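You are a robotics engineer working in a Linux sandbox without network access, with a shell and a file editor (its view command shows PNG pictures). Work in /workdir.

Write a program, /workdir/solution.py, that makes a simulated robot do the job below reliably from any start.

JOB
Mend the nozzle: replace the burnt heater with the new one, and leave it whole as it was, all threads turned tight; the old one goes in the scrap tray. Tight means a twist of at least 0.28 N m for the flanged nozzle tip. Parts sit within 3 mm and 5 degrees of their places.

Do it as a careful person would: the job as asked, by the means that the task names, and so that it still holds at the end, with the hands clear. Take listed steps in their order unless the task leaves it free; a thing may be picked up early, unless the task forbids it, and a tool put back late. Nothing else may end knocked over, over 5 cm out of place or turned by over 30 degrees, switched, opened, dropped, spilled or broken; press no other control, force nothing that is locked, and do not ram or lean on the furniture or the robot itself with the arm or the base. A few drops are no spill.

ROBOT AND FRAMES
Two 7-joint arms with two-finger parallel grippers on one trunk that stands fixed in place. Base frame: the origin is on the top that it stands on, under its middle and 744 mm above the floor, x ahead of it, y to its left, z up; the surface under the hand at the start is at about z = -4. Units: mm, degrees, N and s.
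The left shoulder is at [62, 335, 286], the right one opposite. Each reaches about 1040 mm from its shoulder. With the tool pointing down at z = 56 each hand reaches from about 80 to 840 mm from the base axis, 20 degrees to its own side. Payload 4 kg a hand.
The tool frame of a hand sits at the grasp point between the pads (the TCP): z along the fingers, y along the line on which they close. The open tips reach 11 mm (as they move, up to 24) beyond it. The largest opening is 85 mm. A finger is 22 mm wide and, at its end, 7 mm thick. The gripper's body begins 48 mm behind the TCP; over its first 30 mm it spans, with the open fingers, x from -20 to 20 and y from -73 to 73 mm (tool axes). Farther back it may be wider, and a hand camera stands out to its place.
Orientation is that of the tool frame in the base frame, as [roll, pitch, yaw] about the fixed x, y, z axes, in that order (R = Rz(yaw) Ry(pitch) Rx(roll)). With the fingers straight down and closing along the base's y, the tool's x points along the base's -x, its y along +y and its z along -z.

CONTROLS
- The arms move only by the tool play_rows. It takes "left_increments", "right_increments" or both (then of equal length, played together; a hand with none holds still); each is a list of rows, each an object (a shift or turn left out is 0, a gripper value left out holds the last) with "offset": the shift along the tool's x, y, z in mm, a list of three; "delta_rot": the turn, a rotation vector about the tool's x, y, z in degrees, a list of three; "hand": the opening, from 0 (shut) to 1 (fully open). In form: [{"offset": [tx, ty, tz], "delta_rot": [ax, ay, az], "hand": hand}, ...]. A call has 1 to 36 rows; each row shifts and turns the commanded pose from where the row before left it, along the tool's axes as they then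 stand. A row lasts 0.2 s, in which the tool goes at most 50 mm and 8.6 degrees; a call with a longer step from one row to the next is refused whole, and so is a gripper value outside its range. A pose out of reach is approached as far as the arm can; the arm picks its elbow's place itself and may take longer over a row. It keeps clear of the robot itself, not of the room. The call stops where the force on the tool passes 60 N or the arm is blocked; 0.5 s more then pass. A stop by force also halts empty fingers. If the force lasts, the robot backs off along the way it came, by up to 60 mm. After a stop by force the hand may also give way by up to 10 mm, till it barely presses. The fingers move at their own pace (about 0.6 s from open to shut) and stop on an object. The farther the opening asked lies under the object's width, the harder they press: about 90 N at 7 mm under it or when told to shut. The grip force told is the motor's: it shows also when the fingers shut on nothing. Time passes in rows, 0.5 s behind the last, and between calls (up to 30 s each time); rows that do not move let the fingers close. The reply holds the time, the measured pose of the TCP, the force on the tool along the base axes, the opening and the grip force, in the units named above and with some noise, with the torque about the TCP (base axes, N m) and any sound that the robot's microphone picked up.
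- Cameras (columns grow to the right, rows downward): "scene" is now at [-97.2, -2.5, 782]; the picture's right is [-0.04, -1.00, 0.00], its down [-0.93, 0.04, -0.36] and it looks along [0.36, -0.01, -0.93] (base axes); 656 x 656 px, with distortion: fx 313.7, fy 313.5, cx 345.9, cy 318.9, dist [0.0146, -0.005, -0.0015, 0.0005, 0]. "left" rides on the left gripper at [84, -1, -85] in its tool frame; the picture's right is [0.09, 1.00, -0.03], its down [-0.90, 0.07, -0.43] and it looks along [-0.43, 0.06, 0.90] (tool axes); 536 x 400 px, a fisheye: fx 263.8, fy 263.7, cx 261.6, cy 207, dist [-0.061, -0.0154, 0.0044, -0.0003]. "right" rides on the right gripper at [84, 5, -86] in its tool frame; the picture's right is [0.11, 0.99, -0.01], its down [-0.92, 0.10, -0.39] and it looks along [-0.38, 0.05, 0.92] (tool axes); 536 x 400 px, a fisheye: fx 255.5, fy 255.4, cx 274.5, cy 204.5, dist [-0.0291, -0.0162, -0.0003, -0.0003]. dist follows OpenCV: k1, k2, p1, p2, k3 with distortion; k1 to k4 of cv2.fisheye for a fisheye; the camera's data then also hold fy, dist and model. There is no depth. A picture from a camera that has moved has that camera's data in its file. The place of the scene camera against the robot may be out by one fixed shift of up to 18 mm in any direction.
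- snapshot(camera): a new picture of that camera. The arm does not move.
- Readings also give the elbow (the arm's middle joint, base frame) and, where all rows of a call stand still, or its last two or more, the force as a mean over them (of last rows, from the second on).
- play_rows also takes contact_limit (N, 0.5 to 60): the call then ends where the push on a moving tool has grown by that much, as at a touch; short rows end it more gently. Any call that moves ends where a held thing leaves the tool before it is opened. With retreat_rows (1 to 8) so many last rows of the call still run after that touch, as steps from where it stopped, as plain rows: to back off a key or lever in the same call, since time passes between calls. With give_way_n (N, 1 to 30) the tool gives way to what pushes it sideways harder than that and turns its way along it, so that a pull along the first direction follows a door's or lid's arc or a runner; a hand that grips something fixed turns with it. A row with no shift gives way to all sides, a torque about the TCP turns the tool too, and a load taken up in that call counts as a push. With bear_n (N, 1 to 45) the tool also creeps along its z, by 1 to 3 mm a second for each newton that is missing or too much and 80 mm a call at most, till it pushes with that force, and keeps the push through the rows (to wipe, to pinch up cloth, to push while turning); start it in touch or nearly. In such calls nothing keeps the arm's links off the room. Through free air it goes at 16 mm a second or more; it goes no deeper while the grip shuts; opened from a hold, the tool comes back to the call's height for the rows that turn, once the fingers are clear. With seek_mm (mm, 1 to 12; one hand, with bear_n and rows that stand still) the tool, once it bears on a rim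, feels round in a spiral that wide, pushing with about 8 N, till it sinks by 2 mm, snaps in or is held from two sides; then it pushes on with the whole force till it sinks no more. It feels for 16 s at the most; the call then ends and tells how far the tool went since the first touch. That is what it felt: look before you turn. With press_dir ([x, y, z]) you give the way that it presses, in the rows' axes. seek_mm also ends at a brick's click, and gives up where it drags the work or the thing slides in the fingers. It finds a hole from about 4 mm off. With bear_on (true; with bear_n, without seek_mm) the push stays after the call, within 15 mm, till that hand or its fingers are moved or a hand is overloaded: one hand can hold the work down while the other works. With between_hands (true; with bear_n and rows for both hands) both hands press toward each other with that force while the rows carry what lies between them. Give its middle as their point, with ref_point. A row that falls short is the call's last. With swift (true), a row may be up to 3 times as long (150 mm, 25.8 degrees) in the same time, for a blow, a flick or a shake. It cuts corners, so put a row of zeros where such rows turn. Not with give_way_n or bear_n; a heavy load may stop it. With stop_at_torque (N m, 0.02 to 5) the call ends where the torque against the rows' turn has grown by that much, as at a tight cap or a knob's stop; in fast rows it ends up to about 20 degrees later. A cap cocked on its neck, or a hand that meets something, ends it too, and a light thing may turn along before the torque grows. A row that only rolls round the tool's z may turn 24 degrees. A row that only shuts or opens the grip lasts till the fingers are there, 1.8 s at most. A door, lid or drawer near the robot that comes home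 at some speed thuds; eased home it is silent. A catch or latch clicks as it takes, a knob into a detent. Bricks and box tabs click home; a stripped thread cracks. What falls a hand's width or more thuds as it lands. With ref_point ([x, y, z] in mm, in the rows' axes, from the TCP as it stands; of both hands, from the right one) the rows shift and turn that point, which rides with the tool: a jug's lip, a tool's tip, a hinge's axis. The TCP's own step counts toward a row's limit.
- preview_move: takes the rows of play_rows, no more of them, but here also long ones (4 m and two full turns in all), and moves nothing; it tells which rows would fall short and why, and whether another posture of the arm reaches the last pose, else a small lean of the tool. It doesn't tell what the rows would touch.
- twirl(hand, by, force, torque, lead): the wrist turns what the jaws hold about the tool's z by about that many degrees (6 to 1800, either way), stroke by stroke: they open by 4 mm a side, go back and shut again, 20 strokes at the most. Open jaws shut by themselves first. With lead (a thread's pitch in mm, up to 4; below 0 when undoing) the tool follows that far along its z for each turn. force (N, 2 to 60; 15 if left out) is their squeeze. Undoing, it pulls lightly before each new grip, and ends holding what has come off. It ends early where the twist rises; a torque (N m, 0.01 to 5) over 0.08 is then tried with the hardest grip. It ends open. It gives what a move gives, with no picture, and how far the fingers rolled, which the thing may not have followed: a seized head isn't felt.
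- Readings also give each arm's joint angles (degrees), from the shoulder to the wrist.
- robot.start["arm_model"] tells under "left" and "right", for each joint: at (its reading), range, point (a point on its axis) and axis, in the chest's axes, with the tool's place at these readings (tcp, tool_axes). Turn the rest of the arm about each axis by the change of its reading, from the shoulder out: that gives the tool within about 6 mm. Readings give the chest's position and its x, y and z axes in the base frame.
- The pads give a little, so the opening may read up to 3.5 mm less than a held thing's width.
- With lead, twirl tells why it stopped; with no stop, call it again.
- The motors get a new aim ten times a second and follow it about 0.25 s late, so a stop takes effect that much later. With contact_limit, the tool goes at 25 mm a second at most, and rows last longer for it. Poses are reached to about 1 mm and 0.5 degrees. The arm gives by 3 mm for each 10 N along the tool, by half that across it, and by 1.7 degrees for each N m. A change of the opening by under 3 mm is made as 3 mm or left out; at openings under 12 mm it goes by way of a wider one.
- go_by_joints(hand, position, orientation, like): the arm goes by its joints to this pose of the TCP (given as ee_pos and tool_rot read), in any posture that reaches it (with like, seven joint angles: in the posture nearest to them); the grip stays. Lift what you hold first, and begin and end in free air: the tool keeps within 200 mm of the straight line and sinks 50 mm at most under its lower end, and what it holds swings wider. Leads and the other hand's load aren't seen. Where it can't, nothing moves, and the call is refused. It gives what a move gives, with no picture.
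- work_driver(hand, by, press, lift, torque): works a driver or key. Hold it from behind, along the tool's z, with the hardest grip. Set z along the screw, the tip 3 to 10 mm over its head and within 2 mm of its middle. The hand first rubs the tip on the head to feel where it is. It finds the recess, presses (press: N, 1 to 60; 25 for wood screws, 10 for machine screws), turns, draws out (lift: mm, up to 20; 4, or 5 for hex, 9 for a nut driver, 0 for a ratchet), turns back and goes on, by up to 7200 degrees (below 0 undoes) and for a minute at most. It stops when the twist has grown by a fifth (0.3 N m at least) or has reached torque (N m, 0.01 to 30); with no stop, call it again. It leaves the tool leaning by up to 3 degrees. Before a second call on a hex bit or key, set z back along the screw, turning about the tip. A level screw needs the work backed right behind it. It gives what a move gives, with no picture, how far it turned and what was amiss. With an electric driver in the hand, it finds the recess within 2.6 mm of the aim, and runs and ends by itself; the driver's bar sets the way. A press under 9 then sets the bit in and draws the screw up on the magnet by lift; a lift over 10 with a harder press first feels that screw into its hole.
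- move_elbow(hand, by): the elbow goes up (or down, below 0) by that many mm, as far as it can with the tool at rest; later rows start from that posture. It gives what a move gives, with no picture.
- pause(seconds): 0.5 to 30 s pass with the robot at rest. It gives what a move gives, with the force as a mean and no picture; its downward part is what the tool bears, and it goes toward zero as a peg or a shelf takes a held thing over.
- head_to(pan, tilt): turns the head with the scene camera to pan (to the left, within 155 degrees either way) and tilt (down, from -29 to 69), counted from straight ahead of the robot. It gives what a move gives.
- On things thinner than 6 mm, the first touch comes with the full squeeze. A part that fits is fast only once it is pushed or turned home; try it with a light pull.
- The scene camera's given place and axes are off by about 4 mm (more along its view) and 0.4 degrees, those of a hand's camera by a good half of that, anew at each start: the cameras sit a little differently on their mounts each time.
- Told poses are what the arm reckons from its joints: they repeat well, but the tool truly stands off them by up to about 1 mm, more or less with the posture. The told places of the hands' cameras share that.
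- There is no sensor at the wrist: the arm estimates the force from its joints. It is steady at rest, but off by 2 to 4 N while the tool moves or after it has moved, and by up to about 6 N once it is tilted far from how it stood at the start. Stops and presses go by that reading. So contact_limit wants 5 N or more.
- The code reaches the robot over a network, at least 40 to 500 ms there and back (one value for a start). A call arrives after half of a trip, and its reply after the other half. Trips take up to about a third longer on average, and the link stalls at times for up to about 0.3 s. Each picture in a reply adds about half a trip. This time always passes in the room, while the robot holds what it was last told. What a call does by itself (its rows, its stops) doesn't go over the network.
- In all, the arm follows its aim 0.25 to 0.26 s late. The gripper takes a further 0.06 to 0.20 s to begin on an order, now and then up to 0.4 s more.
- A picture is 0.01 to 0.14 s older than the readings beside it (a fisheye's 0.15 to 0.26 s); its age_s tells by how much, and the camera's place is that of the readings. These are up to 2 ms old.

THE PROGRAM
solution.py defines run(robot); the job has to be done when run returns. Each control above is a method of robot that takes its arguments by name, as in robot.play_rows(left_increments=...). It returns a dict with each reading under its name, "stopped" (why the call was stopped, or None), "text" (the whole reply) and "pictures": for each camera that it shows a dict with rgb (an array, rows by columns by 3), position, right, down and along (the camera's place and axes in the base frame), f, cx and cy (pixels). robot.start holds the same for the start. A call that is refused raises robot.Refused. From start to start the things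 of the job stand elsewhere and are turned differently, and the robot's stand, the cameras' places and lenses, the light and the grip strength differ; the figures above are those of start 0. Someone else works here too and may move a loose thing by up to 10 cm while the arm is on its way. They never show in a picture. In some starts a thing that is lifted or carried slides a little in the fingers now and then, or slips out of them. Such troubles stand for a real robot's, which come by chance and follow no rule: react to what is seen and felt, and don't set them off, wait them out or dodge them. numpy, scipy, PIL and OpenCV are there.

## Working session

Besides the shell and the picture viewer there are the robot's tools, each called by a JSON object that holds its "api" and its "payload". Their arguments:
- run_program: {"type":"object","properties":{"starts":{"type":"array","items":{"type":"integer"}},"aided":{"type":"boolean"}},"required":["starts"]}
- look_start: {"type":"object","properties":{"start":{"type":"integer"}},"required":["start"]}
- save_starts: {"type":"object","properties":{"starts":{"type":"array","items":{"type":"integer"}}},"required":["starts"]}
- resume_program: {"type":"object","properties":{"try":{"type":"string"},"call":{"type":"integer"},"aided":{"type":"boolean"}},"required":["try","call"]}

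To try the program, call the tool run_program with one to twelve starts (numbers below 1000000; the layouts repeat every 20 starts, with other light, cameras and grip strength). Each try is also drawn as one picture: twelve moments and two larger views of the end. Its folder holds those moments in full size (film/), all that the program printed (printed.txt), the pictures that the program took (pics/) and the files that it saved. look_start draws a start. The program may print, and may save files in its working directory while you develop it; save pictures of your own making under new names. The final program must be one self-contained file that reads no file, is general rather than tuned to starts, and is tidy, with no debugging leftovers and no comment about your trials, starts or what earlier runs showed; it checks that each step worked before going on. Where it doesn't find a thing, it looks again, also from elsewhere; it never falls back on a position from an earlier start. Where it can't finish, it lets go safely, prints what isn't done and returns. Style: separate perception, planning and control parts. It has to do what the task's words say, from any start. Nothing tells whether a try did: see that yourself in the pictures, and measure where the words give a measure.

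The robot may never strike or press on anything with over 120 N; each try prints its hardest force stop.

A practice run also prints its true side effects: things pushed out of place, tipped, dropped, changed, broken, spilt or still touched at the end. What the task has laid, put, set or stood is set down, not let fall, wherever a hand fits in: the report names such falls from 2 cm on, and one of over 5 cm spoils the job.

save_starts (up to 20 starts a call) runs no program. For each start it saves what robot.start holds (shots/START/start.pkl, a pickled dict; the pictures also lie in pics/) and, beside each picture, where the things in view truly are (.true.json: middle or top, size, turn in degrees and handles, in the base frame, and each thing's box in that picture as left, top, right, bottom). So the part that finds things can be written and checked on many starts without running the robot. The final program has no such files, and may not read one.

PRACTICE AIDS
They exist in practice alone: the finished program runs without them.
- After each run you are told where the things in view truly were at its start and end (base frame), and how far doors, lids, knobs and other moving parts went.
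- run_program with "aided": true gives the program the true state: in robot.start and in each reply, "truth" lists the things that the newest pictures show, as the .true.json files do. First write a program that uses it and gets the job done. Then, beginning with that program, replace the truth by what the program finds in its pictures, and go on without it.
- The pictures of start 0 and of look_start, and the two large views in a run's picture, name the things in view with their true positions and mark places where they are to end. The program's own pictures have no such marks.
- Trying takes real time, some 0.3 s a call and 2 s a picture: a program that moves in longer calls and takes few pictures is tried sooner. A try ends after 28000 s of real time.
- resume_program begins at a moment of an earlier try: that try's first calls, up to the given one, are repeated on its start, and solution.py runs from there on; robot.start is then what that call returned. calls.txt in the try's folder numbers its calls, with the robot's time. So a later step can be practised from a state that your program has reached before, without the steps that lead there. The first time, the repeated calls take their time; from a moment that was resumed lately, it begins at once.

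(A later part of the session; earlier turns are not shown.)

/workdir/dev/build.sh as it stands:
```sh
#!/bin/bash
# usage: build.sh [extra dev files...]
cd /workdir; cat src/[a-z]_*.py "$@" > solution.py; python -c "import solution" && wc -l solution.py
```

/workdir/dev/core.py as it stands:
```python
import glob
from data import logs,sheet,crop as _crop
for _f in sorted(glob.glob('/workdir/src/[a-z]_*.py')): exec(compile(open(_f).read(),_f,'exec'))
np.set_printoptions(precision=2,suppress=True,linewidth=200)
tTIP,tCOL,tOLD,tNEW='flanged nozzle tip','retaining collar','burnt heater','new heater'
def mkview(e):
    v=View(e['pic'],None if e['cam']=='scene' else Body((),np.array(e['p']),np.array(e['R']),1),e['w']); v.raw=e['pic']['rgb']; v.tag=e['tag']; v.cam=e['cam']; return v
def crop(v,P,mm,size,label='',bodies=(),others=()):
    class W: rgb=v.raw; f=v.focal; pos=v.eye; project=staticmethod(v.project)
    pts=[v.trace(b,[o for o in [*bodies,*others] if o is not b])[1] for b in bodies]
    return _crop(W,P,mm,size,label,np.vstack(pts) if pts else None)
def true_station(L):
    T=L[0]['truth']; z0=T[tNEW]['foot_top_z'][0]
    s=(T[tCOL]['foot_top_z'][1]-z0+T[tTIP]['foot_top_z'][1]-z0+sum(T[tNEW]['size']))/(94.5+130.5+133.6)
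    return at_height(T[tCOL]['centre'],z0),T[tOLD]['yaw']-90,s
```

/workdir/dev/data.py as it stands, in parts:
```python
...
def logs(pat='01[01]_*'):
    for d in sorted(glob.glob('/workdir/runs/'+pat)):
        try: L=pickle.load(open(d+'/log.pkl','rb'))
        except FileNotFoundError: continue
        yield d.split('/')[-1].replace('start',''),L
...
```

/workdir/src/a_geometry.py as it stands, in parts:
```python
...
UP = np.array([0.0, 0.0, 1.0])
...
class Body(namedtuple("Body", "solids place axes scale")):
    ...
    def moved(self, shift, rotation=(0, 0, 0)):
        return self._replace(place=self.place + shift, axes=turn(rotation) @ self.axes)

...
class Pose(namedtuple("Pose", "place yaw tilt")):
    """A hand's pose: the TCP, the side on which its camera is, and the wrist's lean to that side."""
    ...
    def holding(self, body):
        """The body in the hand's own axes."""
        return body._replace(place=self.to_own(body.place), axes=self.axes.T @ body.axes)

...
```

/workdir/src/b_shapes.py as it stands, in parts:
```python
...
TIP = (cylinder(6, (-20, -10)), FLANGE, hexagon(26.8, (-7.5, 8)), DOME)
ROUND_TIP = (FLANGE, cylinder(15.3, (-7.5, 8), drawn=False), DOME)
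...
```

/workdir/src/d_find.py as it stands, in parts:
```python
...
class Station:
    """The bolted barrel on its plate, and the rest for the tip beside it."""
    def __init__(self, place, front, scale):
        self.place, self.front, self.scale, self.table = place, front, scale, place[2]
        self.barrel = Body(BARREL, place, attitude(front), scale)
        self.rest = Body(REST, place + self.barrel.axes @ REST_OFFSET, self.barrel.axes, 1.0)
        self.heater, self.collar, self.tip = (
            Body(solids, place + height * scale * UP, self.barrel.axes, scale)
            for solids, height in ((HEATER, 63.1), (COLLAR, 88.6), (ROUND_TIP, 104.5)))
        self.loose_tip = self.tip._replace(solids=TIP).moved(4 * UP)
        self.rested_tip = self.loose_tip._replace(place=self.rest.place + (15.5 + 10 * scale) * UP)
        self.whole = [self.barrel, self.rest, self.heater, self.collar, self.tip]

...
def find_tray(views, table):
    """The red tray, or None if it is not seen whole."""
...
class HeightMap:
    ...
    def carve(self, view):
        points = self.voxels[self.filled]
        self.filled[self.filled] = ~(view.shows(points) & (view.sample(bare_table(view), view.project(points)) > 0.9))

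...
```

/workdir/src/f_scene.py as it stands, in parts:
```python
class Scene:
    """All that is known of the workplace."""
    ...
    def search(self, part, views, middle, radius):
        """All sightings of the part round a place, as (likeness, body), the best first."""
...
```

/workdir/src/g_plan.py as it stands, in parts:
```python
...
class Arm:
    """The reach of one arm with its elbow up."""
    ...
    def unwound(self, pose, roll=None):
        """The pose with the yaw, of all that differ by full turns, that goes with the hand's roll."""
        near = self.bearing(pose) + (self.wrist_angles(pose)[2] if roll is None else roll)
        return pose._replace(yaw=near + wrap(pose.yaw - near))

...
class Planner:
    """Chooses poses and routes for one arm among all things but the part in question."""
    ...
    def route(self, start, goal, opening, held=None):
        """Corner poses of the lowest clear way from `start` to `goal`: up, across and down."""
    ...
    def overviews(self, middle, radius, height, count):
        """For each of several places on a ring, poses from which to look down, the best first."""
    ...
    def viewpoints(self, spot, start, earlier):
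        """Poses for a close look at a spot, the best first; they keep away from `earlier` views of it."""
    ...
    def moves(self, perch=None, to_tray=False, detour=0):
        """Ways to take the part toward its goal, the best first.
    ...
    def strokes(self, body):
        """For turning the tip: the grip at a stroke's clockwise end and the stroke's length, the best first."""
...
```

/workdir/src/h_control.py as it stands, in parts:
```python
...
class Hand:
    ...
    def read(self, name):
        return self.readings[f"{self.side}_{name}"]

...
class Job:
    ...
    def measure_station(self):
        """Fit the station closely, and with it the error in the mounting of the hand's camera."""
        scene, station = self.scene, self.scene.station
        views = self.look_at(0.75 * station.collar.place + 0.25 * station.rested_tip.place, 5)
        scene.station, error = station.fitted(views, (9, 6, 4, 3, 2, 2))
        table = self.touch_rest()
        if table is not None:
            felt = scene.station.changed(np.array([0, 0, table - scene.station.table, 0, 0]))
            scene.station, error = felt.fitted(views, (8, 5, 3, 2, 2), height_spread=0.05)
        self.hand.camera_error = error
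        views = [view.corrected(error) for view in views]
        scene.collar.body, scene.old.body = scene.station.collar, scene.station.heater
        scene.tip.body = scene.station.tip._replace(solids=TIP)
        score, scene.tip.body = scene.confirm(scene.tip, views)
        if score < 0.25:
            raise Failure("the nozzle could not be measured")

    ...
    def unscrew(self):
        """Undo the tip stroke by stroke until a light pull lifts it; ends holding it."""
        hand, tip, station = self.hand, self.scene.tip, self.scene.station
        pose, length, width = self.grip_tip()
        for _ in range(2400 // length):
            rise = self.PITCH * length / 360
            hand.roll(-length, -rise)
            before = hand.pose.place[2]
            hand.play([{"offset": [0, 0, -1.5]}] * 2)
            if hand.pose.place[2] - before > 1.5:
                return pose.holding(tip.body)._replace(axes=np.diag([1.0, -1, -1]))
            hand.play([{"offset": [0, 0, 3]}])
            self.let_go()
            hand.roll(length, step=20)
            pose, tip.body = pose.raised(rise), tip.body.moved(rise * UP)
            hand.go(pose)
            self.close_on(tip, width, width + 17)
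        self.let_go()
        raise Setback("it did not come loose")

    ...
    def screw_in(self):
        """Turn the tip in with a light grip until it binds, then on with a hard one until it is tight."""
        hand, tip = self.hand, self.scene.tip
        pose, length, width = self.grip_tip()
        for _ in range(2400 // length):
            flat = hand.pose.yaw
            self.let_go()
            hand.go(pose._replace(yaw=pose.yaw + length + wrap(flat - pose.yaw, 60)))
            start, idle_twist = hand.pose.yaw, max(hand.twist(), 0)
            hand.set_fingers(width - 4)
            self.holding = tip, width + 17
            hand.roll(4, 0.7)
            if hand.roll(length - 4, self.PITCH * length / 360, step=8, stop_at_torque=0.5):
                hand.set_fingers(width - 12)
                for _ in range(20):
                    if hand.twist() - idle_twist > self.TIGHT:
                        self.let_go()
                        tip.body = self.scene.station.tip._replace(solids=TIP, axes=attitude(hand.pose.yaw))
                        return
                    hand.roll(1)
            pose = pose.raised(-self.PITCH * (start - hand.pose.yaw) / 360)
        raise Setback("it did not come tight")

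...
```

```bash
cd /workdir && wc -l src/* && python - <<'E'
def sub(f,a,b):
    s=open(f).read(); assert a in s,(f,a); open(f,'w').write(s.replace(a,b))
sub('src/d_find.py','(ROUND_TIP, 104.5)','(TIP, 104.5)')
sub('src/d_find.py','self.tip._replace(solids=TIP).moved(4 * UP)','self.tip.moved(4 * UP)')
sub('src/d_find.py','self.loose_tip._replace(place','self.tip._replace(place')
sub('src/d_find.py','self.collar, self.tip]','self.collar, self.tip._replace(solids=ROUND_TIP)]')
sub('src/h_control.py','scene.station.tip._replace(solids=TIP)','scene.station.tip')
sub('src/h_control.py','_replace(solids=TIP, axes','_replace(axes')
E
cat > dev/sub.py <<'E'
def sub(f,a,b):
    f='/workdir/src/'+f if '/' not in f else f
    s=open(f).read(); assert s.count(a)>=1,(f,a); open(f,'w').write(s.replace(a,b))
def cut(f,a,b,new):
    f='/workdir/src/'+f; s=open(f).read(); i=s.index(a); j=s.index(b,i+1) if b else len(s); open(f,'w').write(s[:i]+new+s[j:])
E
cat > dev/t11.py <<'E'
from core import *
import time
n,L=next(logs('011_start4')); c,f,s=true_station(L); V=[mkview(e) for e in L if e['tag'] in('survey','station') and e['cam']!='scene']
arm=Arm(np.array([60,330,286.])); sc=Scene(Station(c,f,s),[arm.shoulder,arm.shoulder*[1,-1,1]])
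for v in V: sc.map.carve(v)
sc.tray=find_tray(V,c[2])
def T(name,f):
    t=time.time(); r=f(); print(name,'%.2f'%(time.time()-t)); return r
r=T('search',lambda:sc.search(sc.new,V,c,430)); print([(x[0],x[1].place) for x in r]); sc.new.body=r[0][1]
P=T('planner',lambda:Planner(arm,sc,sc.new)); st=arm.unwound(Pose(c+300*UP,0,0))
print(T('over',lambda:[o[0] for o in P.overviews(c,200,410,8)]))
print(T('viewp',lambda:P.viewpoints(c+90*UP,st,V[:1])[0]))
m=T('moves',lambda:P.moves(perch=sc.station.heater)); print(m[0][:3])
print(T('route',lambda:P.route(arm.unwound(m[0].grasp.pose),m[0].release,40,m[0].grasp.pose.holding(sc.new.body))))
print(T('moves',lambda:Planner(arm,sc,sc.old).moves(to_tray=True))[0][:3])
print(T('moves',lambda:Planner(arm,sc,sc.tip).moves(perch=sc.station.rested_tip))[0][:3])
print(T('strokes',lambda:Planner(arm,sc,sc.tip).strokes(sc.tip.body))[0])
E
python dev/t11.py; dev/build.sh dev/tail.py
```

```text
  230 src/a_geometry.py
   24 src/b_shapes.py
  147 src/c_view.py
  207 src/d_find.py
   93 src/e_parts.py
   89 src/f_scene.py
  271 src/g_plan.py
  580 src/h_control.py
 1641 total
search 10.33
[(np.float64(0.5044792230246624), array([ 269.63, -179.61,   12.2 ])), (np.float64(0.37579701136789195), array([ 440.78, -148.26,   20.19])), (np.float64(0.347588168782782), array([451.41, -60.1 ,  17.41])), (np.float64(0.28334891249651284), array([465.25,  74.19,  15.04])), (np.float64(0.27110131227441225), array([475.71, 195.66,  15.04])), (np.float64(0.26331168617784), array([ 429.62, -401.46,   16.82]))]
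planner 0.04
over 0.13
[Pose(place=array([101.28,  86.95, 410.  ]), yaw=np.float64(-192.27329392145202), tilt=0), Pose(place=array([ 55.83, -59.22, 410.  ]), yaw=np.float64(-174.77329392145202), tilt=-35), Pose(place=array([ 127.05, -194.72,  410.  ]), yaw=np.float64(-129.77329392145202), tilt=0), Pose(place=array([ 273.22, -240.17,  410.  ]), yaw=np.float64(-84.77329392145201), tilt=-20), Pose(place=array([ 408.72, -168.95,  410.  ]), yaw=np.float64(-39.77329392145201), tilt=-20), Pose(place=array([454.17, -22.78, 410.  ]), yaw=np.float64(5.226706078547991), tilt=0), Pose(place=array([382.95, 112.72, 410.  ]), yaw=np.float64(50.22670607854799), tilt=0), Pose(place=array([236.78, 158.17, 410.  ]), yaw=np.float64(67.72670607854799), tilt=0)]
viewp 0.12
Pose(place=array([255., -41., 187.]), yaw=np.float64(39.999999999999986), tilt=0)
moves 0.85
(np.float64(97.55882278139903), Grasp(cost=np.float64(10.0), pose=Pose(place=array([ 269.8 , -179.65,   25.12]), yaw=np.float64(263.7808236440102), tilt=0), width=np.float64(37.79424504031394), opening=np.float64(46.79424504031394), lean=np.float64(0.14058197404193554), exact=np.True_), Pose(place=array([ 245.18, -191.  ,   29.18]), yaw=np.float64(-96.21917635598982), tilt=np.float64(-0.14058197404193554)))
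route 0.01
[Pose(place=array([ 269.8 , -179.65,   43.18]), yaw=np.float64(-96.21917635598984), tilt=0), Pose(place=array([ 245.18, -191.  ,   43.18]), yaw=np.float64(-96.21917635598982), tilt=np.float64(-0.14058197404193554)), Pose(place=array([ 245.18, -191.  ,   29.18]), yaw=np.float64(-96.21917635598982), tilt=np.float64(-0.14058197404193554))]
moves 1.33
(np.float64(96.22944449126547), Grasp(cost=np.float64(44.0), pose=Pose(place=array([253.7 , -44.11,  68.12]), yaw=np.float64(-83.0), tilt=40), width=np.float64(55.12548800892361), opening=np.float64(72.12548800892361), lean=np.float64(0.0), exact=False), Pose(place=array([292.92, 212.66,  29.  ]), yaw=np.float64(-123.00000000000001), tilt=np.float64(40.0)))
moves 0.10
(np.float64(0.0), Grasp(cost=np.float64(0.0), pose=Pose(place=array([255.  , -41.  , 118.96]), yaw=np.float64(-173.0), tilt=0), width=np.float64(26.38148354712772), opening=np.float64(43.381483547127715), lean=np.float64(0.0), exact=np.True_), Pose(place=array([ 329.79, -157.76,   41.44]), yaw=np.float64(-173.0), tilt=np.float64(0.0)))
strokes 0.10
(Pose(place=array([255.  , -41.  , 118.96]), yaw=np.float64(-113.0), tilt=0), 120)
1696 solution.py
```

{"api": "run_program", "payload": {"starts": [4,11], "aided": true}}

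```text
start 4: the program ran to its end; ended at 869 s after 576 calls; force stops 0; side effects: none; picture: runs/014_start4/film.png
truly, at the start (base frame, mm): new heater middle [271.0, -176.0, 17.0], turned 174.0 degrees; retaining collar middle [255.0, -41.0, 84.0], turned -83.0 degrees; flanged nozzle tip middle [255.0, -41.0, 103.0], turned -129.0 degrees; burnt heater middle [252.0, -41.0, 59.0], turned -83.0 degrees; scrap tray top [287.0, 194.0, 1.0], turned -95.0 degrees; leaflet middle [534.0, 22.0, 125.0], turned -95.0 degrees; water bottle middle [667.0, -375.0, 98.0], turned -58.0 degrees; scrap tray middle [287.0, 194.0, 12.0], turned -95.0 degrees; mould cleaner spray middle [535.0, 423.0, 132.0], turned -165.0 degrees
truly, at the end (base frame, mm): new heater middle [252.0, -41.0, 59.0], turned -83.0 degrees; retaining collar middle [255.0, -41.0, 84.0], turned -63.0 degrees; flanged nozzle tip middle [255.0, -41.0, 102.0], turned -124.0 degrees; burnt heater middle [285.0, 192.0, 20.0], turned -63.0 degrees; scrap tray top [287.0, 194.0, 1.0], turned -95.0 degrees; scrap tray middle [287.0, 194.0, 12.0], turned -95.0 degrees; mould cleaner spray middle [535.0, 423.0, 132.0], turned -165.0 degrees; leaflet middle [534.0, 22.0, 125.0], turned -95.0 degrees

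start 11: the program ran to its end; ended at 1004 s after 637 calls; force stops 0; side effects: none; picture: runs/014_start11/film.png
truly, at the start (base frame, mm): new heater middle [510.0, 252.0, 13.0], turned 124.0 degrees; retaining collar middle [382.0, 51.0, 78.0], turned 100.0 degrees; flanged nozzle tip middle [382.0, 51.0, 95.0], turned -125.0 degrees; burnt heater middle [384.0, 52.0, 53.0], turned 100.0 degrees; scrap tray top [483.0, -154.0, -1.0], turned 118.0 degrees; scrap tray middle [483.0, -154.0, 10.0], turned 118.0 degrees; leaflet middle [196.0, -50.0, 121.0], turned 102.0 degrees; dusty filter cartridge middle [461.0, -468.0, 59.0], turned -89.0 degrees
truly, at the end (base frame, mm): new heater middle [384.0, 51.0, 53.0], turned 100.0 degrees; retaining collar middle [382.0, 51.0, 78.0], turned 100.0 degrees; flanged nozzle tip middle [382.0, 51.0, 94.0], turned 129.0 degrees; burnt heater middle [484.0, -153.0, 17.0], turned 101.0 degrees; scrap tray top [483.0, -154.0, -1.0], turned 118.0 degrees; scrap tray middle [483.0, -154.0, 10.0], turned 118.0 degrees; leaflet middle [196.0, -50.0, 121.0], turned 102.0 degrees; dusty filter cartridge middle [461.0, -468.0, 59.0], turned -89.0 degrees
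```

```bash
cd /workdir && ls && ls runs | tail -20 && wc -l src/*.py dev/tail.py && cat dev/build.sh && cat dev/tail.py
```

```text
dev
pics
runs
shots
solution.py
src
start0
v
010_start0
010_start11
010_start14
010_start6
011_start1
011_start10
011_start12
011_start13
011_start15
011_start18
011_start2
011_start3
011_start4
011_start5
011_start7
011_start8
012_start0
013_start4
014_start11
014_start4
  230 src/a_geometry.py
   24 src/b_shapes.py
  147 src/c_view.py
  207 src/d_find.py
   93 src/e_parts.py
   89 src/f_scene.py
  271 src/g_plan.py
  580 src/h_control.py
   55 dev/tail.py
 1696 total
#!/bin/bash
# usage: build.sh [extra dev files...]
cd /workdir; cat src/[a-z]_*.py "$@" > solution.py; python -c "import solution" && wc -l solution.py


# ---------------------------------------------------------------- development harness
import pickle as _pk, time as _tm, traceback as _tb
np.set_printoptions(precision=1, suppress=True, linewidth=200)
_LOG=[]; _J=[]; _TRUTH={}
def _b(b): return 'None' if b is None else '%s lean %.0f dir %.0f face %.1f'%(b.place,b.lean,b.direction,b.facing)
def _p(p): return '%s y%.0f t%.0f'%(p.place,p.yaw,p.tilt)
def _t(part):
    t=_TRUTH.get({'nozzle tip':'flanged nozzle tip'}.get(part.name,part.name)); return '' if not t else 'TRUE %s face %.0f tilt %s'%(t['centre'],wrap(t['yaw']-90),t['tilt'])
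class _Proxy:
    def __init__(s,r): s.r=r; s.start=r.start; s.Refused=r.Refused; s.n=0
    def __getattr__(s,name):
        def call(**kw):
            s.n+=1
            try: r=getattr(s.r,name)(**kw)
            except s.r.Refused as e: print('  REFUSED',name,e); raise
            if name=='snapshot':
                h=[x for x in (_J[0].hand,_J[0].idle) if x.side==kw['camera']][0]; T={t['name']:t for t in r.get('truth',[])}; _TRUTH.update(T)
                _LOG.append(dict(tag=str(s.n),pic=r['pictures'][h.side],truth=T,p=h.pose.place,R=h.axes,w=h.width,cam=h.side,err=h.camera_error)); print('  #%d pic %d'%(s.n,len(_LOG)-1))
            elif name=='preview_move':
                if 'every' not in r['text']: print('  PREVIEW',r['text'][:150])
            else:
                d=kw.get('hand') or ('left' if 'left_increments' in kw else 'right'); rows=kw.get(d+'_increments',[])
                if rows!=[{}]:
                    ex=[x[:130] for x in r['text'].split('\n') if not x.startswith(('left_','right_','chest','head ','t:','left joints','right joints'))]
                    print('  #%d'%s.n,r['t'],len(rows),*[k[:7] for k in kw if 'incr' not in k],np.array(r[d+'_ee_pos']),np.array(r[d+'_tool_rot']),'F',np.array(r[d+'_ft_force']),'Tz',r[d+'_ft_torque'][2],'w',r[d+'_gripper_width'],'q',np.round(r[d+'_joint angles']).astype(int),'el',round(r[d+'_elbow'][2]),*ex)
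            return r
        return call
def _wrap(owner,name,say):
    f=getattr(owner,name) if owner else globals()[name]
    def g(*a,**k):
        t=_tm.process_time(); r=f(*a,**k); print(name.upper(),say(r,*a,**k),'(%.1fs)'%(_tm.process_time()-t)); return r
    if owner: setattr(owner,name,g)
    else: globals()[name]=g
_wrap(Scene,'confirm',lambda r,s,part,v:'%s %.2f %s %s'%(part.name,r[0],_b(r[1]),_t(part)))
_wrap(Scene,'search',lambda r,s,part,*a:'%s %s %s'%(part.name,['%.2f %s'%(x[0],_b(x[1])) for x in r[:3]],_t(part)))
_wrap(Station,'fitted',lambda r,*a,**k:'%s front %.1f s %.3f err %s'%(r[0].place,r[0].front,r[0].scale,r[1]))
_wrap(Planner,'moves',lambda r,*a,**k:['%.0f(%.0f) %s w%.0f o%.0f -> %s'%(m.cost,m.grasp.cost,_p(m.grasp.pose),m.grasp.width,m.grasp.opening,_p(m.release)) for m in r[:1]])
_wrap(Job,'touch_rest',lambda r,s:r)
_wrap(Job,'lower',lambda r,s,pose,depth:'%s depth %.0f off %s'%(r,depth,s.hand.pose.place-pose.place))
_wrap(None,'find_in_hand',lambda r,held,*a:'%s moved %s swing %.1f'%(r.place,r.place-held.place,Rotation.from_matrix(r.axes@held.axes.T).as_rotvec(degrees=True)[1]))
_wrap(None,'find_tray',lambda r,*a:r and r.place)
_init=Job.__init__
def _i(s,r): _J.append(s); _init(s,r)
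Job.__init__=_i
_run=run
def run(robot):
    t=_tm.time()
    try: _run(_Proxy(robot))
    except Exception: print('CRASH',_tb.format_exc())
    finally:
        _pk.dump(_LOG,open('log.pkl','wb'))
        if _J[0].scene: np.save('relief.npy',_J[0].scene.reliefs()[0].heights[::2,::2])
    print('REAL %.0f CPU %.0f'%(_tm.time()-t,_tm.process_time())+'\n'*3000)
```

```bash
cd /workdir && cat src/h_control.py
```

```text
# ======================================================================================
# Control
# ======================================================================================

class Setback(Exception):
    """A step went wrong, but may be tried again."""


class Dropped(Setback):
    """The held part left the fingers."""


class Failure(Exception):
    """The job cannot be finished."""


class Hand:
    """Moves one hand and takes its pictures."""

    def __init__(self, robot, side):
        model = robot.start["arm_model"][side]
        self.robot, self.side = robot, side
        self.arm = Arm(at_height(model["point"][0], 0) + robot.start["chest position"])
        self.sense = model["axis"][0][2]
        self.camera_error = np.zeros(6)
        self.note(robot.start)

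    def read(self, name):
        return self.readings[f"{self.side}_{name}"]

    def note(self, reply):
        self.readings = reply
        self.width = self.read("gripper_width")
        self.axes = Rotation.from_euler("xyz", self.read("tool_rot"), degrees=True).as_matrix()
        tilt = np.degrees(np.arctan2(-self.axes[2, 0], -self.axes[2, 2]))
        self.pose = self.arm.unwound(Pose(np.array(self.read("ee_pos"), float), azimuth(self.axes[:, 1]) + 90, tilt),
                                     self.sense * self.read("joint angles")[6])

    def play(self, rows, **limit):
        """Play rows; True if the given limit of force or torque ended them."""
        for first in range(0, len(rows), 36):
            self.note(self.robot.play_rows(**{f"{self.side}_increments": rows[first:first + 36]}, **limit))
            stopped = self.readings["stopped"]
            if stopped and "left the tool" in stopped:
                raise Dropped("it slipped out of the fingers")
            if stopped and not limit:
                raise Setback(stopped)
            if stopped:
                return True
        return False

    def rows(self, corners, shift, angle):
        rows, place, axes = [], self.pose.place, self.axes
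        for start, goal in zip([self.pose, *corners], corners):
            for pose in between(start, goal, shift, angle):
                rows.append({"offset": ((pose.place - place) @ axes).tolist(),
                             "delta_rot": Rotation.from_matrix(axes.T @ pose.axes).as_rotvec(degrees=True).tolist()})
                place, axes = pose.place, pose.axes
        return rows

    def can_follow(self, corners):
        rows = [row for row in self.rows(corners, 300, 45) if np.abs([*row.values()]).max() > 1e-6]
        try:
            return "fall short" not in self.robot.preview_move(**{f"{self.side}_increments": rows[:36] or [{}]})["text"]
        except self.robot.Refused:
            return False

    def follow(self, corners, step=32):
        self.play(self.rows(corners, step, 7))
        goal = corners[-1]
        if np.linalg.norm(self.pose.place - goal.place) > 6 or np.abs(self.axes - goal.axes).max() > 0.08:
            raise Setback("the arm fell short of its goal")

    def go(self, pose, step=8):
        """Go straight to a pose nearby."""
        self.follow([pose._replace(yaw=self.pose.yaw + wrap(pose.yaw - self.pose.yaw))], step)

    def feel(self, height, limit=7, step=2.5):
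        """Go straight up or down to a height; True if something was met on the way."""
        count = int(abs(height - self.pose.place[2]) / step) + 1
        offset = (height - self.pose.place[2]) / count * self.axes[2]
        return self.play([{"offset": offset.tolist()}] * count, contact_limit=limit)

    def line_up(self, pose):
        """Come down onto a pose from just above it, correcting sideways at each step."""
        for height in (4, 2, 0):
            self.go(pose.raised(height))
            if span(self.pose.place - pose.place) < 0.4 and np.abs(self.axes - pose.axes).max() < 0.008:
                break

    def seek(self):
        """Bear down and feel round for the hole."""
        self.play([{}] * 4, bear_n=12, seek_mm=5, press_dir=(-self.axes[2]).tolist())

    def roll(self, angle, sink=0.0, step=15, **limit):
        """Turn clockwise as seen from above."""
        count = int(np.ceil(abs(angle) / step))
        return self.play([{"offset": [0, 0, sink / count], "delta_rot": [0, 0, angle / count]}] * count, **limit)

    def set_fingers(self, width):
        self.play([{"hand": float(np.clip(width / 85, 0, 1))}])

    def twist(self):
        self.play([{}] * 2)
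        return self.read("ft_torque")[2]

    def swing_to(self, pose):
        """Go by the joints to a pose high in free air, ending with the elbow up."""
        arm = self.arm
        elbow = arm.elbow(pose)
        upper, fore = (np.degrees(np.arctan2(link @ heading(arm.bearing(pose)), link[2])) for link in
                       (elbow - arm.shoulder, arm.wrist(pose) - elbow))
        joints = [self.sense * arm.bearing(pose), upper, 0, fore - upper, 0, 180 - fore,
                  self.sense * arm.wrist_angles(pose)[2]]
        self.note(self.robot.go_by_joints(hand=self.side, position=pose.place.tolist(), like=list(map(float, joints)),
                                          orientation=Rotation.from_matrix(pose.axes).as_euler("xyz", True).tolist()))

    def look(self):
        self.play([{}])
        picture = self.robot.snapshot(camera=self.side)["pictures"][self.side]
        return View(picture, self.pose, self.width).corrected(self.camera_error)


class Job:
    """The steps of the repair, each checked before the next begins."""

    HIGH = 410
    PITCH = 1.65
    TIGHT = 0.75

    def __init__(self, robot):
        self.robot = robot
        self.hand, self.idle = Hand(robot, "left"), Hand(robot, "right")
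        self.scene = None
        self.holding = None

    def steps(self):
        return [("find the nozzle, the tray and the new heater", self.survey),
                ("take off the tip and the collar", self.take_apart),
                ("put the burnt heater in the scrap tray", self.scrap_old_heater),
                ("fit the new heater, the collar and the tip", self.put_together),
                ("turn the tip tight", self.tighten),
                ("check the finished work", self.inspect)]

    # ---- getting about ---------------------------------------------------------------

    def planner(self, part=None):
        return Planner(self.hand.arm, self.scene, part)

    def straighten_arm(self):
        """Rise clear of everything and put the arm back into its plain posture."""
        hand = self.hand
        hand.feel(self.HIGH - 60, limit=25, step=5)
        bearing = hand.arm.bearing(hand.pose)
        hand.swing_to(Pose(at_height(hand.arm.shoulder + 420 * heading(bearing), self.HIGH), bearing, 0))

    def choose(self, options, corners_of):
        """The first of the options whose way the arm can follow."""
        for afresh in (False, True):
            if afresh:
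                self.straighten_arm()
            for option in options[:4] + options[4:40:4]:
                if self.hand.can_follow(corners_of(option)):
                    return option
        raise Setback("the arm cannot reach there")

    def look_from(self, planner, poses):
        hand = self.hand
        pose = self.choose(poses, lambda pose: planner.route(hand.pose, pose, 85))
        hand.follow(planner.route(hand.pose, pose, 85), step=40)
        if hand.width < 80:
            hand.set_fingers(85)
        view = hand.look()
        self.scene.map.carve(view)
        return view

    def look_over(self, middle, radius, height, count):
        planner = self.planner()
        return [self.look_from(planner, poses) for poses in planner.overviews(middle, radius, height, count)]

    def look_at(self, spot, count=3):
        planner, views = self.planner(), []
        for _ in range(count):
            views.append(self.look_from(planner, planner.viewpoints(spot, self.hand.pose, views)))
        return views

    # ---- finding things --------------------------------------------------------------

    def park(self, hand):
        hand.swing_to(Pose(at_height(hand.arm.shoulder * [1, 1.8, 0] + [170, 0, 0], 470), 180, 0))

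    def find_nozzle(self):
        """Look down from one place after another until the station is found."""
        hand, shoulder = self.hand, self.hand.arm.shoulder
        far = [View(self.robot.start["pictures"]["scene"])]
        for each in (self.idle, hand):
            each.follow([each.pose._replace(place=at_height(each.pose.place, 440))])
        far.append(self.idle.look())
        near = [hand.look()]
        self.park(self.idle)
        for x, y, roll in ((300, -90, -110), (330, 130, 60), (560, 200, -70), (150, -140, 0), (420, 480, 0)):
            place = np.array([x, y, self.HIGH], float)
            hand.swing_to(Pose(place, azimuth(place - shoulder) + roll, 0))
            near.append(hand.look())
            station = find_station(far + near, near) if len(near) > 2 else None
            if station:
                return station, far[1:] + near
        raise Failure("the nozzle was not found")

    def choose_hand(self, station):
        def strain(hand):
            return sum(hand.arm.strain(Pose(place, azimuth(place - hand.arm.shoulder), 0), lift=90)
                       for place in (station.tip.place, station.rested_tip.place))
        if strain(self.hand) > strain(self.idle) + 40:
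            self.hand, self.idle = self.idle, self.hand
            self.park(self.idle)
            bearing = azimuth(station.place - self.hand.arm.shoulder)
            self.hand.swing_to(Pose(at_height(self.hand.arm.shoulder + 420 * heading(bearing), self.HIGH), bearing, 0))

    def touch_rest(self):
        """The table's height, from a light touch on the bolted rest."""
        hand, planner, rest = self.hand, self.planner(), self.scene.station.rest
        place = rest.place + (15.5 + finger_length(20)) * UP
        poses = ranked((planner.cost(pose.raised(3), 20, 20), pose.raised(14))
                       for pose in (Pose(place, rest.facing + yaw, 0) for yaw in range(0, 360, 30)))
        hand.set_fingers(20)
        pose = self.choose(poses, lambda pose: planner.route(hand.pose, pose, 20))
        hand.follow(planner.route(hand.pose, pose, 20))
        touched = hand.feel(place[2] - 12, limit=6, step=1)
        table = hand.pose.place[2] - finger_length(hand.width) - 15.5
        hand.go(pose.raised(40), step=20)
        return table if touched and abs(table - rest.place[2]) < 10 else None

    def measure_station(self):
        """Fit the station closely, and with it the error in the mounting of the hand's camera."""
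        scene, station = self.scene, self.scene.station
        views = self.look_at(0.75 * station.collar.place + 0.25 * station.rested_tip.place, 5)
        scene.station, error = station.fitted(views, (9, 6, 4, 3, 2, 2))
        table = self.touch_rest()
        if table is not None:
            felt = scene.station.changed(np.array([0, 0, table - scene.station.table, 0, 0]))
            scene.station, error = felt.fitted(views, (8, 5, 3, 2, 2), height_spread=0.05)
        self.hand.camera_error = error
        views = [view.corrected(error) for view in views]
        scene.collar.body, scene.old.body = scene.station.collar, scene.station.heater
        scene.tip.body = scene.station.tip
        score, scene.tip.body = scene.confirm(scene.tip, views)
        if score < 0.25:
            raise Failure("the nozzle could not be measured")

    def survey(self):
        station, views = self.find_nozzle()
        self.choose_hand(station)
        scene = self.scene = Scene(station, [self.hand.arm.shoulder, self.idle.arm.shoulder])
        for view in views:
            scene.map.carve(view)
        views = self.look_over(station.place, 200, self.HIGH, 8) + self.look_over(station.place, -60, self.HIGH, 3)
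        scene.tray = find_tray(views, station.table)
        self.measure_station()
        views = [view.corrected(self.hand.camera_error) for view in views]
        scene.tray = find_tray(views, scene.station.table)
        if scene.tray is None:
            self.locate_tray()
        for score, body in scene.search(scene.new, views, station.place, 430)[:1]:
            scene.new.body = body if score > scene.LIKELY else None
        if scene.new.body is None:
            self.locate(scene.new, station.place)

    def locate_tray(self):
        scene = self.scene
        middle = (scene.tray or scene.station).place
        for radius, height, count in ((30, 250, 2), (150, self.HIGH, 4), (330, self.HIGH, 6)):
            tray = find_tray(self.look_over(middle, radius, height, count), scene.station.table)
            if tray:
                scene.tray = tray
                return
        raise Failure("the scrap tray was not found")

    def examine(self, part, spot):
        """Look closely at a spot from several sides; True if the part is there or near it."""
        scene = self.scene
        for _ in range(3):
            views = self.look_at(spot)
            found = [scene.confirm(part, views)] if part.body is not None else []
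            if not found or found[0][0] < scene.SURE:
                found += scene.search(part, views, spot, 140)
            score, body = max(found, key=lambda pair: pair[0], default=(0, None))
            part.body = body if score > scene.LIKELY else None
            if part.body is None or np.linalg.norm(body.place - spot) < 45:
                break
            spot = body.place
        return part.body is not None

    def locate(self, part, last_seen):
        """Find a part: first where it is thought to be, then in ever wider rings."""
        scene = self.scene
        if part.body is not None and self.examine(part, part.body.place):
            return
        for ring, height, count, radius in ((40, 270, 3, 220), (190, self.HIGH, 6, 430), (330, self.HIGH, 8, 600)):
            views = self.look_over(last_seen, ring, height, count)
            for score, body in scene.search(part, views, last_seen, radius)[:2]:
                part.body = body if score > 0.25 else None
                if part.body is not None and self.examine(part, body.place):
                    return
        raise Failure(f"the {part.name} was not found")

    # ---- moving parts ----------------------------------------------------------------

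    def reach_for(self, part, pose, opening):
        """Bring the open fingers round a part, after a last look that it is still there."""
        hand, others = self.hand, self.scene.bodies(part)
        above = pose.raised(50)
        hand.follow(self.planner().route(hand.pose, above, hand.width))
        view = hand.look()
        by = fit_edges([view], lambda by: [part.body.moved(by)], [2, 2, 0.3], others, (3, 2, 2))
        support, count = edge_support([view], part.body.moved(by), others)
        if count > 40 and (support < 0.33 or span(by) > 3.5):
            raise Setback("it is no longer where it was")
        hand.set_fingers(opening)
        hand.line_up(above.raised(-8))
        if hand.feel(pose.place[2], limit=9, step=4) and hand.pose.place[2] > pose.place[2] + 3:
            raise Setback("the fingers met something on the way down")

    def close_on(self, part, width, opening, slack=4.0):
        """Grip a part, and check by its width that it lies between the pads as planned."""
        hand = self.hand
        hand.set_fingers(width - 8)
        self.holding = part, opening
        if not -3.5 < hand.width - width < slack:
            self.let_go()
            raise Setback("the fingers did not close on it as planned")

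    def let_go(self):
        (_, opening), self.holding = self.holding, None
        self.hand.set_fingers(opening)

    def unscrew(self):
        """Undo the tip stroke by stroke until a light pull lifts it; ends holding it."""
        hand, tip, station = self.hand, self.scene.tip, self.scene.station
        pose, length, width = self.grip_tip()
        for _ in range(2400 // length):
            rise = self.PITCH * length / 360
            hand.roll(-length, -rise)
            before = hand.pose.place[2]
            hand.play([{"offset": [0, 0, -1.5]}] * 2)
            if hand.pose.place[2] - before > 1.5:
                return pose.holding(tip.body)._replace(axes=np.diag([1.0, -1, -1]))
            hand.play([{"offset": [0, 0, 3]}])
            self.let_go()
            hand.roll(length, step=20)
            pose, tip.body = pose.raised(rise), tip.body.moved(rise * UP)
            hand.go(pose)
            self.close_on(tip, width, width + 17)
        self.let_go()
        raise Setback("it did not come loose")

    def grip_tip(self):
        """Take the tip on the barrel by two flats; gives the grip, the stroke that fits there, and the width."""
        hand, tip, planner = self.hand, self.scene.tip, self.planner(self.scene.tip)
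        tip.body = tip.body._replace(place=at_height(self.scene.station.place, tip.body.place[2]),
                                     axes=attitude(tip.body.facing))
        pose, length = self.choose(planner.strokes(tip.body), lambda way: planner.route(hand.pose, way[0], 50))
        width = 26.8 * tip.body.scale
        self.reach_for(tip, pose, width + 17)
        self.close_on(tip, width, width + 17, slack=2.0)
        return pose, length, width

    def lower(self, pose, depth):
        """Lower a held part onto or into its place; True if it went all the way."""
        hand = self.hand
        hand.line_up(pose.raised(depth + 6))
        touched = hand.feel(pose.place[2] - 8)
        if depth and hand.pose.place[2] > pose.place[2] + 3:
            hand.seek()
            if hand.pose.place[2] > pose.place[2] + 3:
                hand.feel(pose.place[2] - 4)
        elif not touched:
            hand.feel(pose.place[2] - 16)
        return hand.pose.place[2] < pose.place[2] + (7 if depth else 10)

    def carry_out(self, part, move):
        """Pick a part up and set it down as planned."""
        hand, scene, grasp, planner = self.hand, self.scene, move.grasp, self.planner(part)
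        goal = move.release.carrying(grasp.pose.holding(part.body))
        if part is scene.tip and span(part.body.place - scene.station.place) < 10:
            held = self.unscrew()
        else:
            self.reach_for(part, grasp.pose, grasp.opening)
            self.close_on(part, grasp.width, grasp.opening, slack=2.5 if grasp.exact else 6)
            held = hand.pose.holding(part.body)
            held.place[1] = grasp.pose.to_own(part.body.place)[1]
        first_seen = find_in_hand(held, hand.look(), [0])
        clear = max(planner.solid(part.body.place) - part.body.bottom, 0) + 12
        if hand.feel(hand.pose.place[2] + clear, limit=30, step=5):
            raise Setback("it is caught on something")

        def release_pose():
            pose = move.release
            if goal.lean < 10:
                pose = pose._replace(tilt=pose.tilt - pose.lean_of(pose.carrying(held)))
            return pose._replace(place=goal.place - pose.axes @ held.place)

        depth = max(planner.solid(goal.place) - goal.bottom, 0) if move.perch is not None else 0
        for _ in range(3):
            hand.follow(planner.route(hand.pose, release_pose().raised(depth + 18), hand.width, held))
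            seen = find_in_hand(first_seen, hand.look(), [0, 3, 6, 10])
            swing = Rotation.from_matrix(seen.axes @ first_seen.axes.T).as_rotvec(degrees=True)
            if np.linalg.norm(seen.place - first_seen.place) > 1.5 or abs(swing[1]) > 2.5:
                held, first_seen = held.moved(seen.place - first_seen.place, swing), seen
            if self.lower(release_pose(), depth):
                part.body = hand.pose.carrying(held)._replace(place=goal.place)
                self.let_go()
                hand.feel(hand.pose.place[2] + 45, limit=25, step=5)
                return
        raise Setback("it did not go into its place")

    def put_aside(self):
        """Set down whatever is still in the fingers on a free spot."""
        hand, (part, _) = self.hand, self.holding
        planner = self.planner(part)
        poses = [Pose(spot + 75 * UP, azimuth(spot - hand.arm.shoulder) + roll, hand.pose.tilt)
                 for spot, _ in planner.free_spots()[:3] for roll in range(-120, 121, 60)]
        load = Body(HEATER, 20 * UP, np.eye(3), 1.2)
        try:
            if not hand.feel(hand.pose.place[2] + 60, limit=20, step=5):
                pose = ranked((planner.cost(pose.raised(-45)), pose) for pose in poses)[0]
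                hand.follow(planner.route(hand.pose, pose, hand.width, load))
            hand.feel(self.scene.station.table + 10)
        except Setback as setback:
            print(f"Setting the {part.name} aside: {setback}.")
        part.body = None
        self.let_go()

    def bring(self, part, arrived, **goal):
        """Move a part until it is seen to have arrived, finding it anew after each setback."""
        hand, last_seen, detours = self.hand, part.body.place, 0
        for _ in range(12):
            try:
                self.locate(part, last_seen)
                last_seen = part.body.place
                if goal.get("to_tray"):
                    self.locate_tray()
                if arrived(part.body):
                    return
                planner = self.planner(part)

                def way(move):
                    there = planner.route(hand.pose, move.grasp.pose, move.grasp.opening)
                    return there + planner.route(there[-1], move.release, move.grasp.width,
                                                 move.grasp.pose.holding(part.body))
                move = self.choose(planner.moves(detour=40 * detours, **goal), way)
                self.carry_out(part, move)
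                last_seen, detours = part.body.place, detours + 1
            except Setback as setback:
                print(f"The {part.name}: {setback}; trying again.")
                if self.holding and isinstance(setback, Dropped):
                    part.body, self.holding, detours = None, None, 0
                elif self.holding:
                    self.put_aside()
                if part.body is None:
                    last_seen = hand.pose.place
                hand.feel(hand.pose.place[2] + 50, limit=25, step=5)
        raise Failure(f"the {part.name} could not be brought to its place")

    def seat(self, part, perch):
        self.bring(part, lambda body: sits_on(body, perch), perch=perch)

    # ---- the repair ------------------------------------------------------------------

    def take_apart(self):
        scene = self.scene
        self.seat(scene.tip, scene.station.rested_tip)
        self.bring(scene.collar, lambda body: body.bottom < scene.station.table + 2.5 and body.lean < 5
                   and scene.margin_in_tray(body.place) < 0)

    def scrap_old_heater(self):
        scene = self.scene
        self.bring(scene.old, lambda body: scene.margin_in_tray(body.place) > 18
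                   and body.bottom < scene.station.table + 10, to_tray=True)

    def put_together(self):
        scene, station = self.scene, self.scene.station
        self.seat(scene.new, station.heater)
        self.seat(scene.collar, station.collar)
        self.seat(scene.tip, station.loose_tip)

    def screw_in(self):
        """Turn the tip in with a light grip until it binds, then on with a hard one until it is tight."""
        hand, tip = self.hand, self.scene.tip
        pose, length, width = self.grip_tip()
        for _ in range(2400 // length):
            flat = hand.pose.yaw
            self.let_go()
            hand.go(pose._replace(yaw=pose.yaw + length + wrap(flat - pose.yaw, 60)))
            start, idle_twist = hand.pose.yaw, max(hand.twist(), 0)
            hand.set_fingers(width - 4)
            self.holding = tip, width + 17
            hand.roll(4, 0.7)
            if hand.roll(length - 4, self.PITCH * length / 360, step=8, stop_at_torque=0.5):
                hand.set_fingers(width - 12)
                for _ in range(20):
                    if hand.twist() - idle_twist > self.TIGHT:
                        self.let_go()
                        tip.body = self.scene.station.tip._replace(axes=attitude(hand.pose.yaw))
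                        return
                    hand.roll(1)
            pose = pose.raised(-self.PITCH * (start - hand.pose.yaw) / 360)
        raise Setback("it did not come tight")

    def tighten(self):
        hand, tip, station = self.hand, self.scene.tip, self.scene.station
        for _ in range(4):
            try:
                self.screw_in()
                hand.feel(hand.pose.place[2] + 50, limit=25, step=5)
                return
            except Setback as setback:
                print(f"The {tip.name}: {setback}; trying again.")
                if self.holding:
                    self.let_go()
                hand.feel(hand.pose.place[2] + 50, limit=25, step=5)
                self.seat(tip, station.loose_tip)
        raise Failure("the tip could not be turned tight")

    def faults(self):
        """The names of the nozzle's parts that are not seen in their places."""
        scene, station = self.scene, self.scene.station
        views = self.look_at(station.collar.place, 4)
        wrong = []
        for part, seat in ((scene.tip, station.tip), (scene.collar, station.collar), (scene.new, station.heater)):
            score, body = scene.confirm(part, views)
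            askew = part is scene.new and abs(wrap(body.facing - seat.facing)) > 4.5
            if score < 0.25 or askew or np.linalg.norm(body.place - seat.place) > 2.8:
                wrong.append(part.name)
        return wrong

    def inspect(self):
        wrong = self.faults()
        if wrong:
            print(f"Out of place: {', '.join(wrong)}; fitting the parts again.")
            self.take_apart()
            self.put_together()
            self.tighten()
            wrong = self.faults()
        self.scrap_old_heater()
        if wrong:
            raise Failure(f"out of place: {', '.join(wrong)}")

    def withdraw(self):
        """Leave nothing in the fingers, and lift the hand clear of the work."""
        if self.holding:
            self.put_aside()
        self.hand.feel(max(self.hand.pose.place[2], 300), limit=25, step=5)


def sits_on(body, perch):
    """Whether a part is on a perch; a heater must also face its way, and the tip may be screwed part way in."""
    offset = body.place - perch.place
    if body.solids is TIP:
        return span(offset) < 4 and -6 < offset[2] < 3 and body.lean < 9
    askew = body.solids is HEATER and abs(wrap(body.facing - perch.facing)) > 2.5
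    return span(offset) < 2.5 and abs(offset[2]) < 2.5 and body.lean < 4 and not askew


def run(robot):
    job = Job(robot)
    steps = job.steps()
    try:
        while steps:
            steps[0][1]()
            steps.pop(0)
        print("The nozzle is mended.")
    except (Failure, Setback, robot.Refused) as reason:
        print(f"Stopped: {reason}. Not done: {'; '.join(name for name, _ in steps)}.")
    try:
        job.withdraw()
    except (Setback, robot.Refused) as reason:
        print(f"The hand could not be lifted clear: {reason}.")
```

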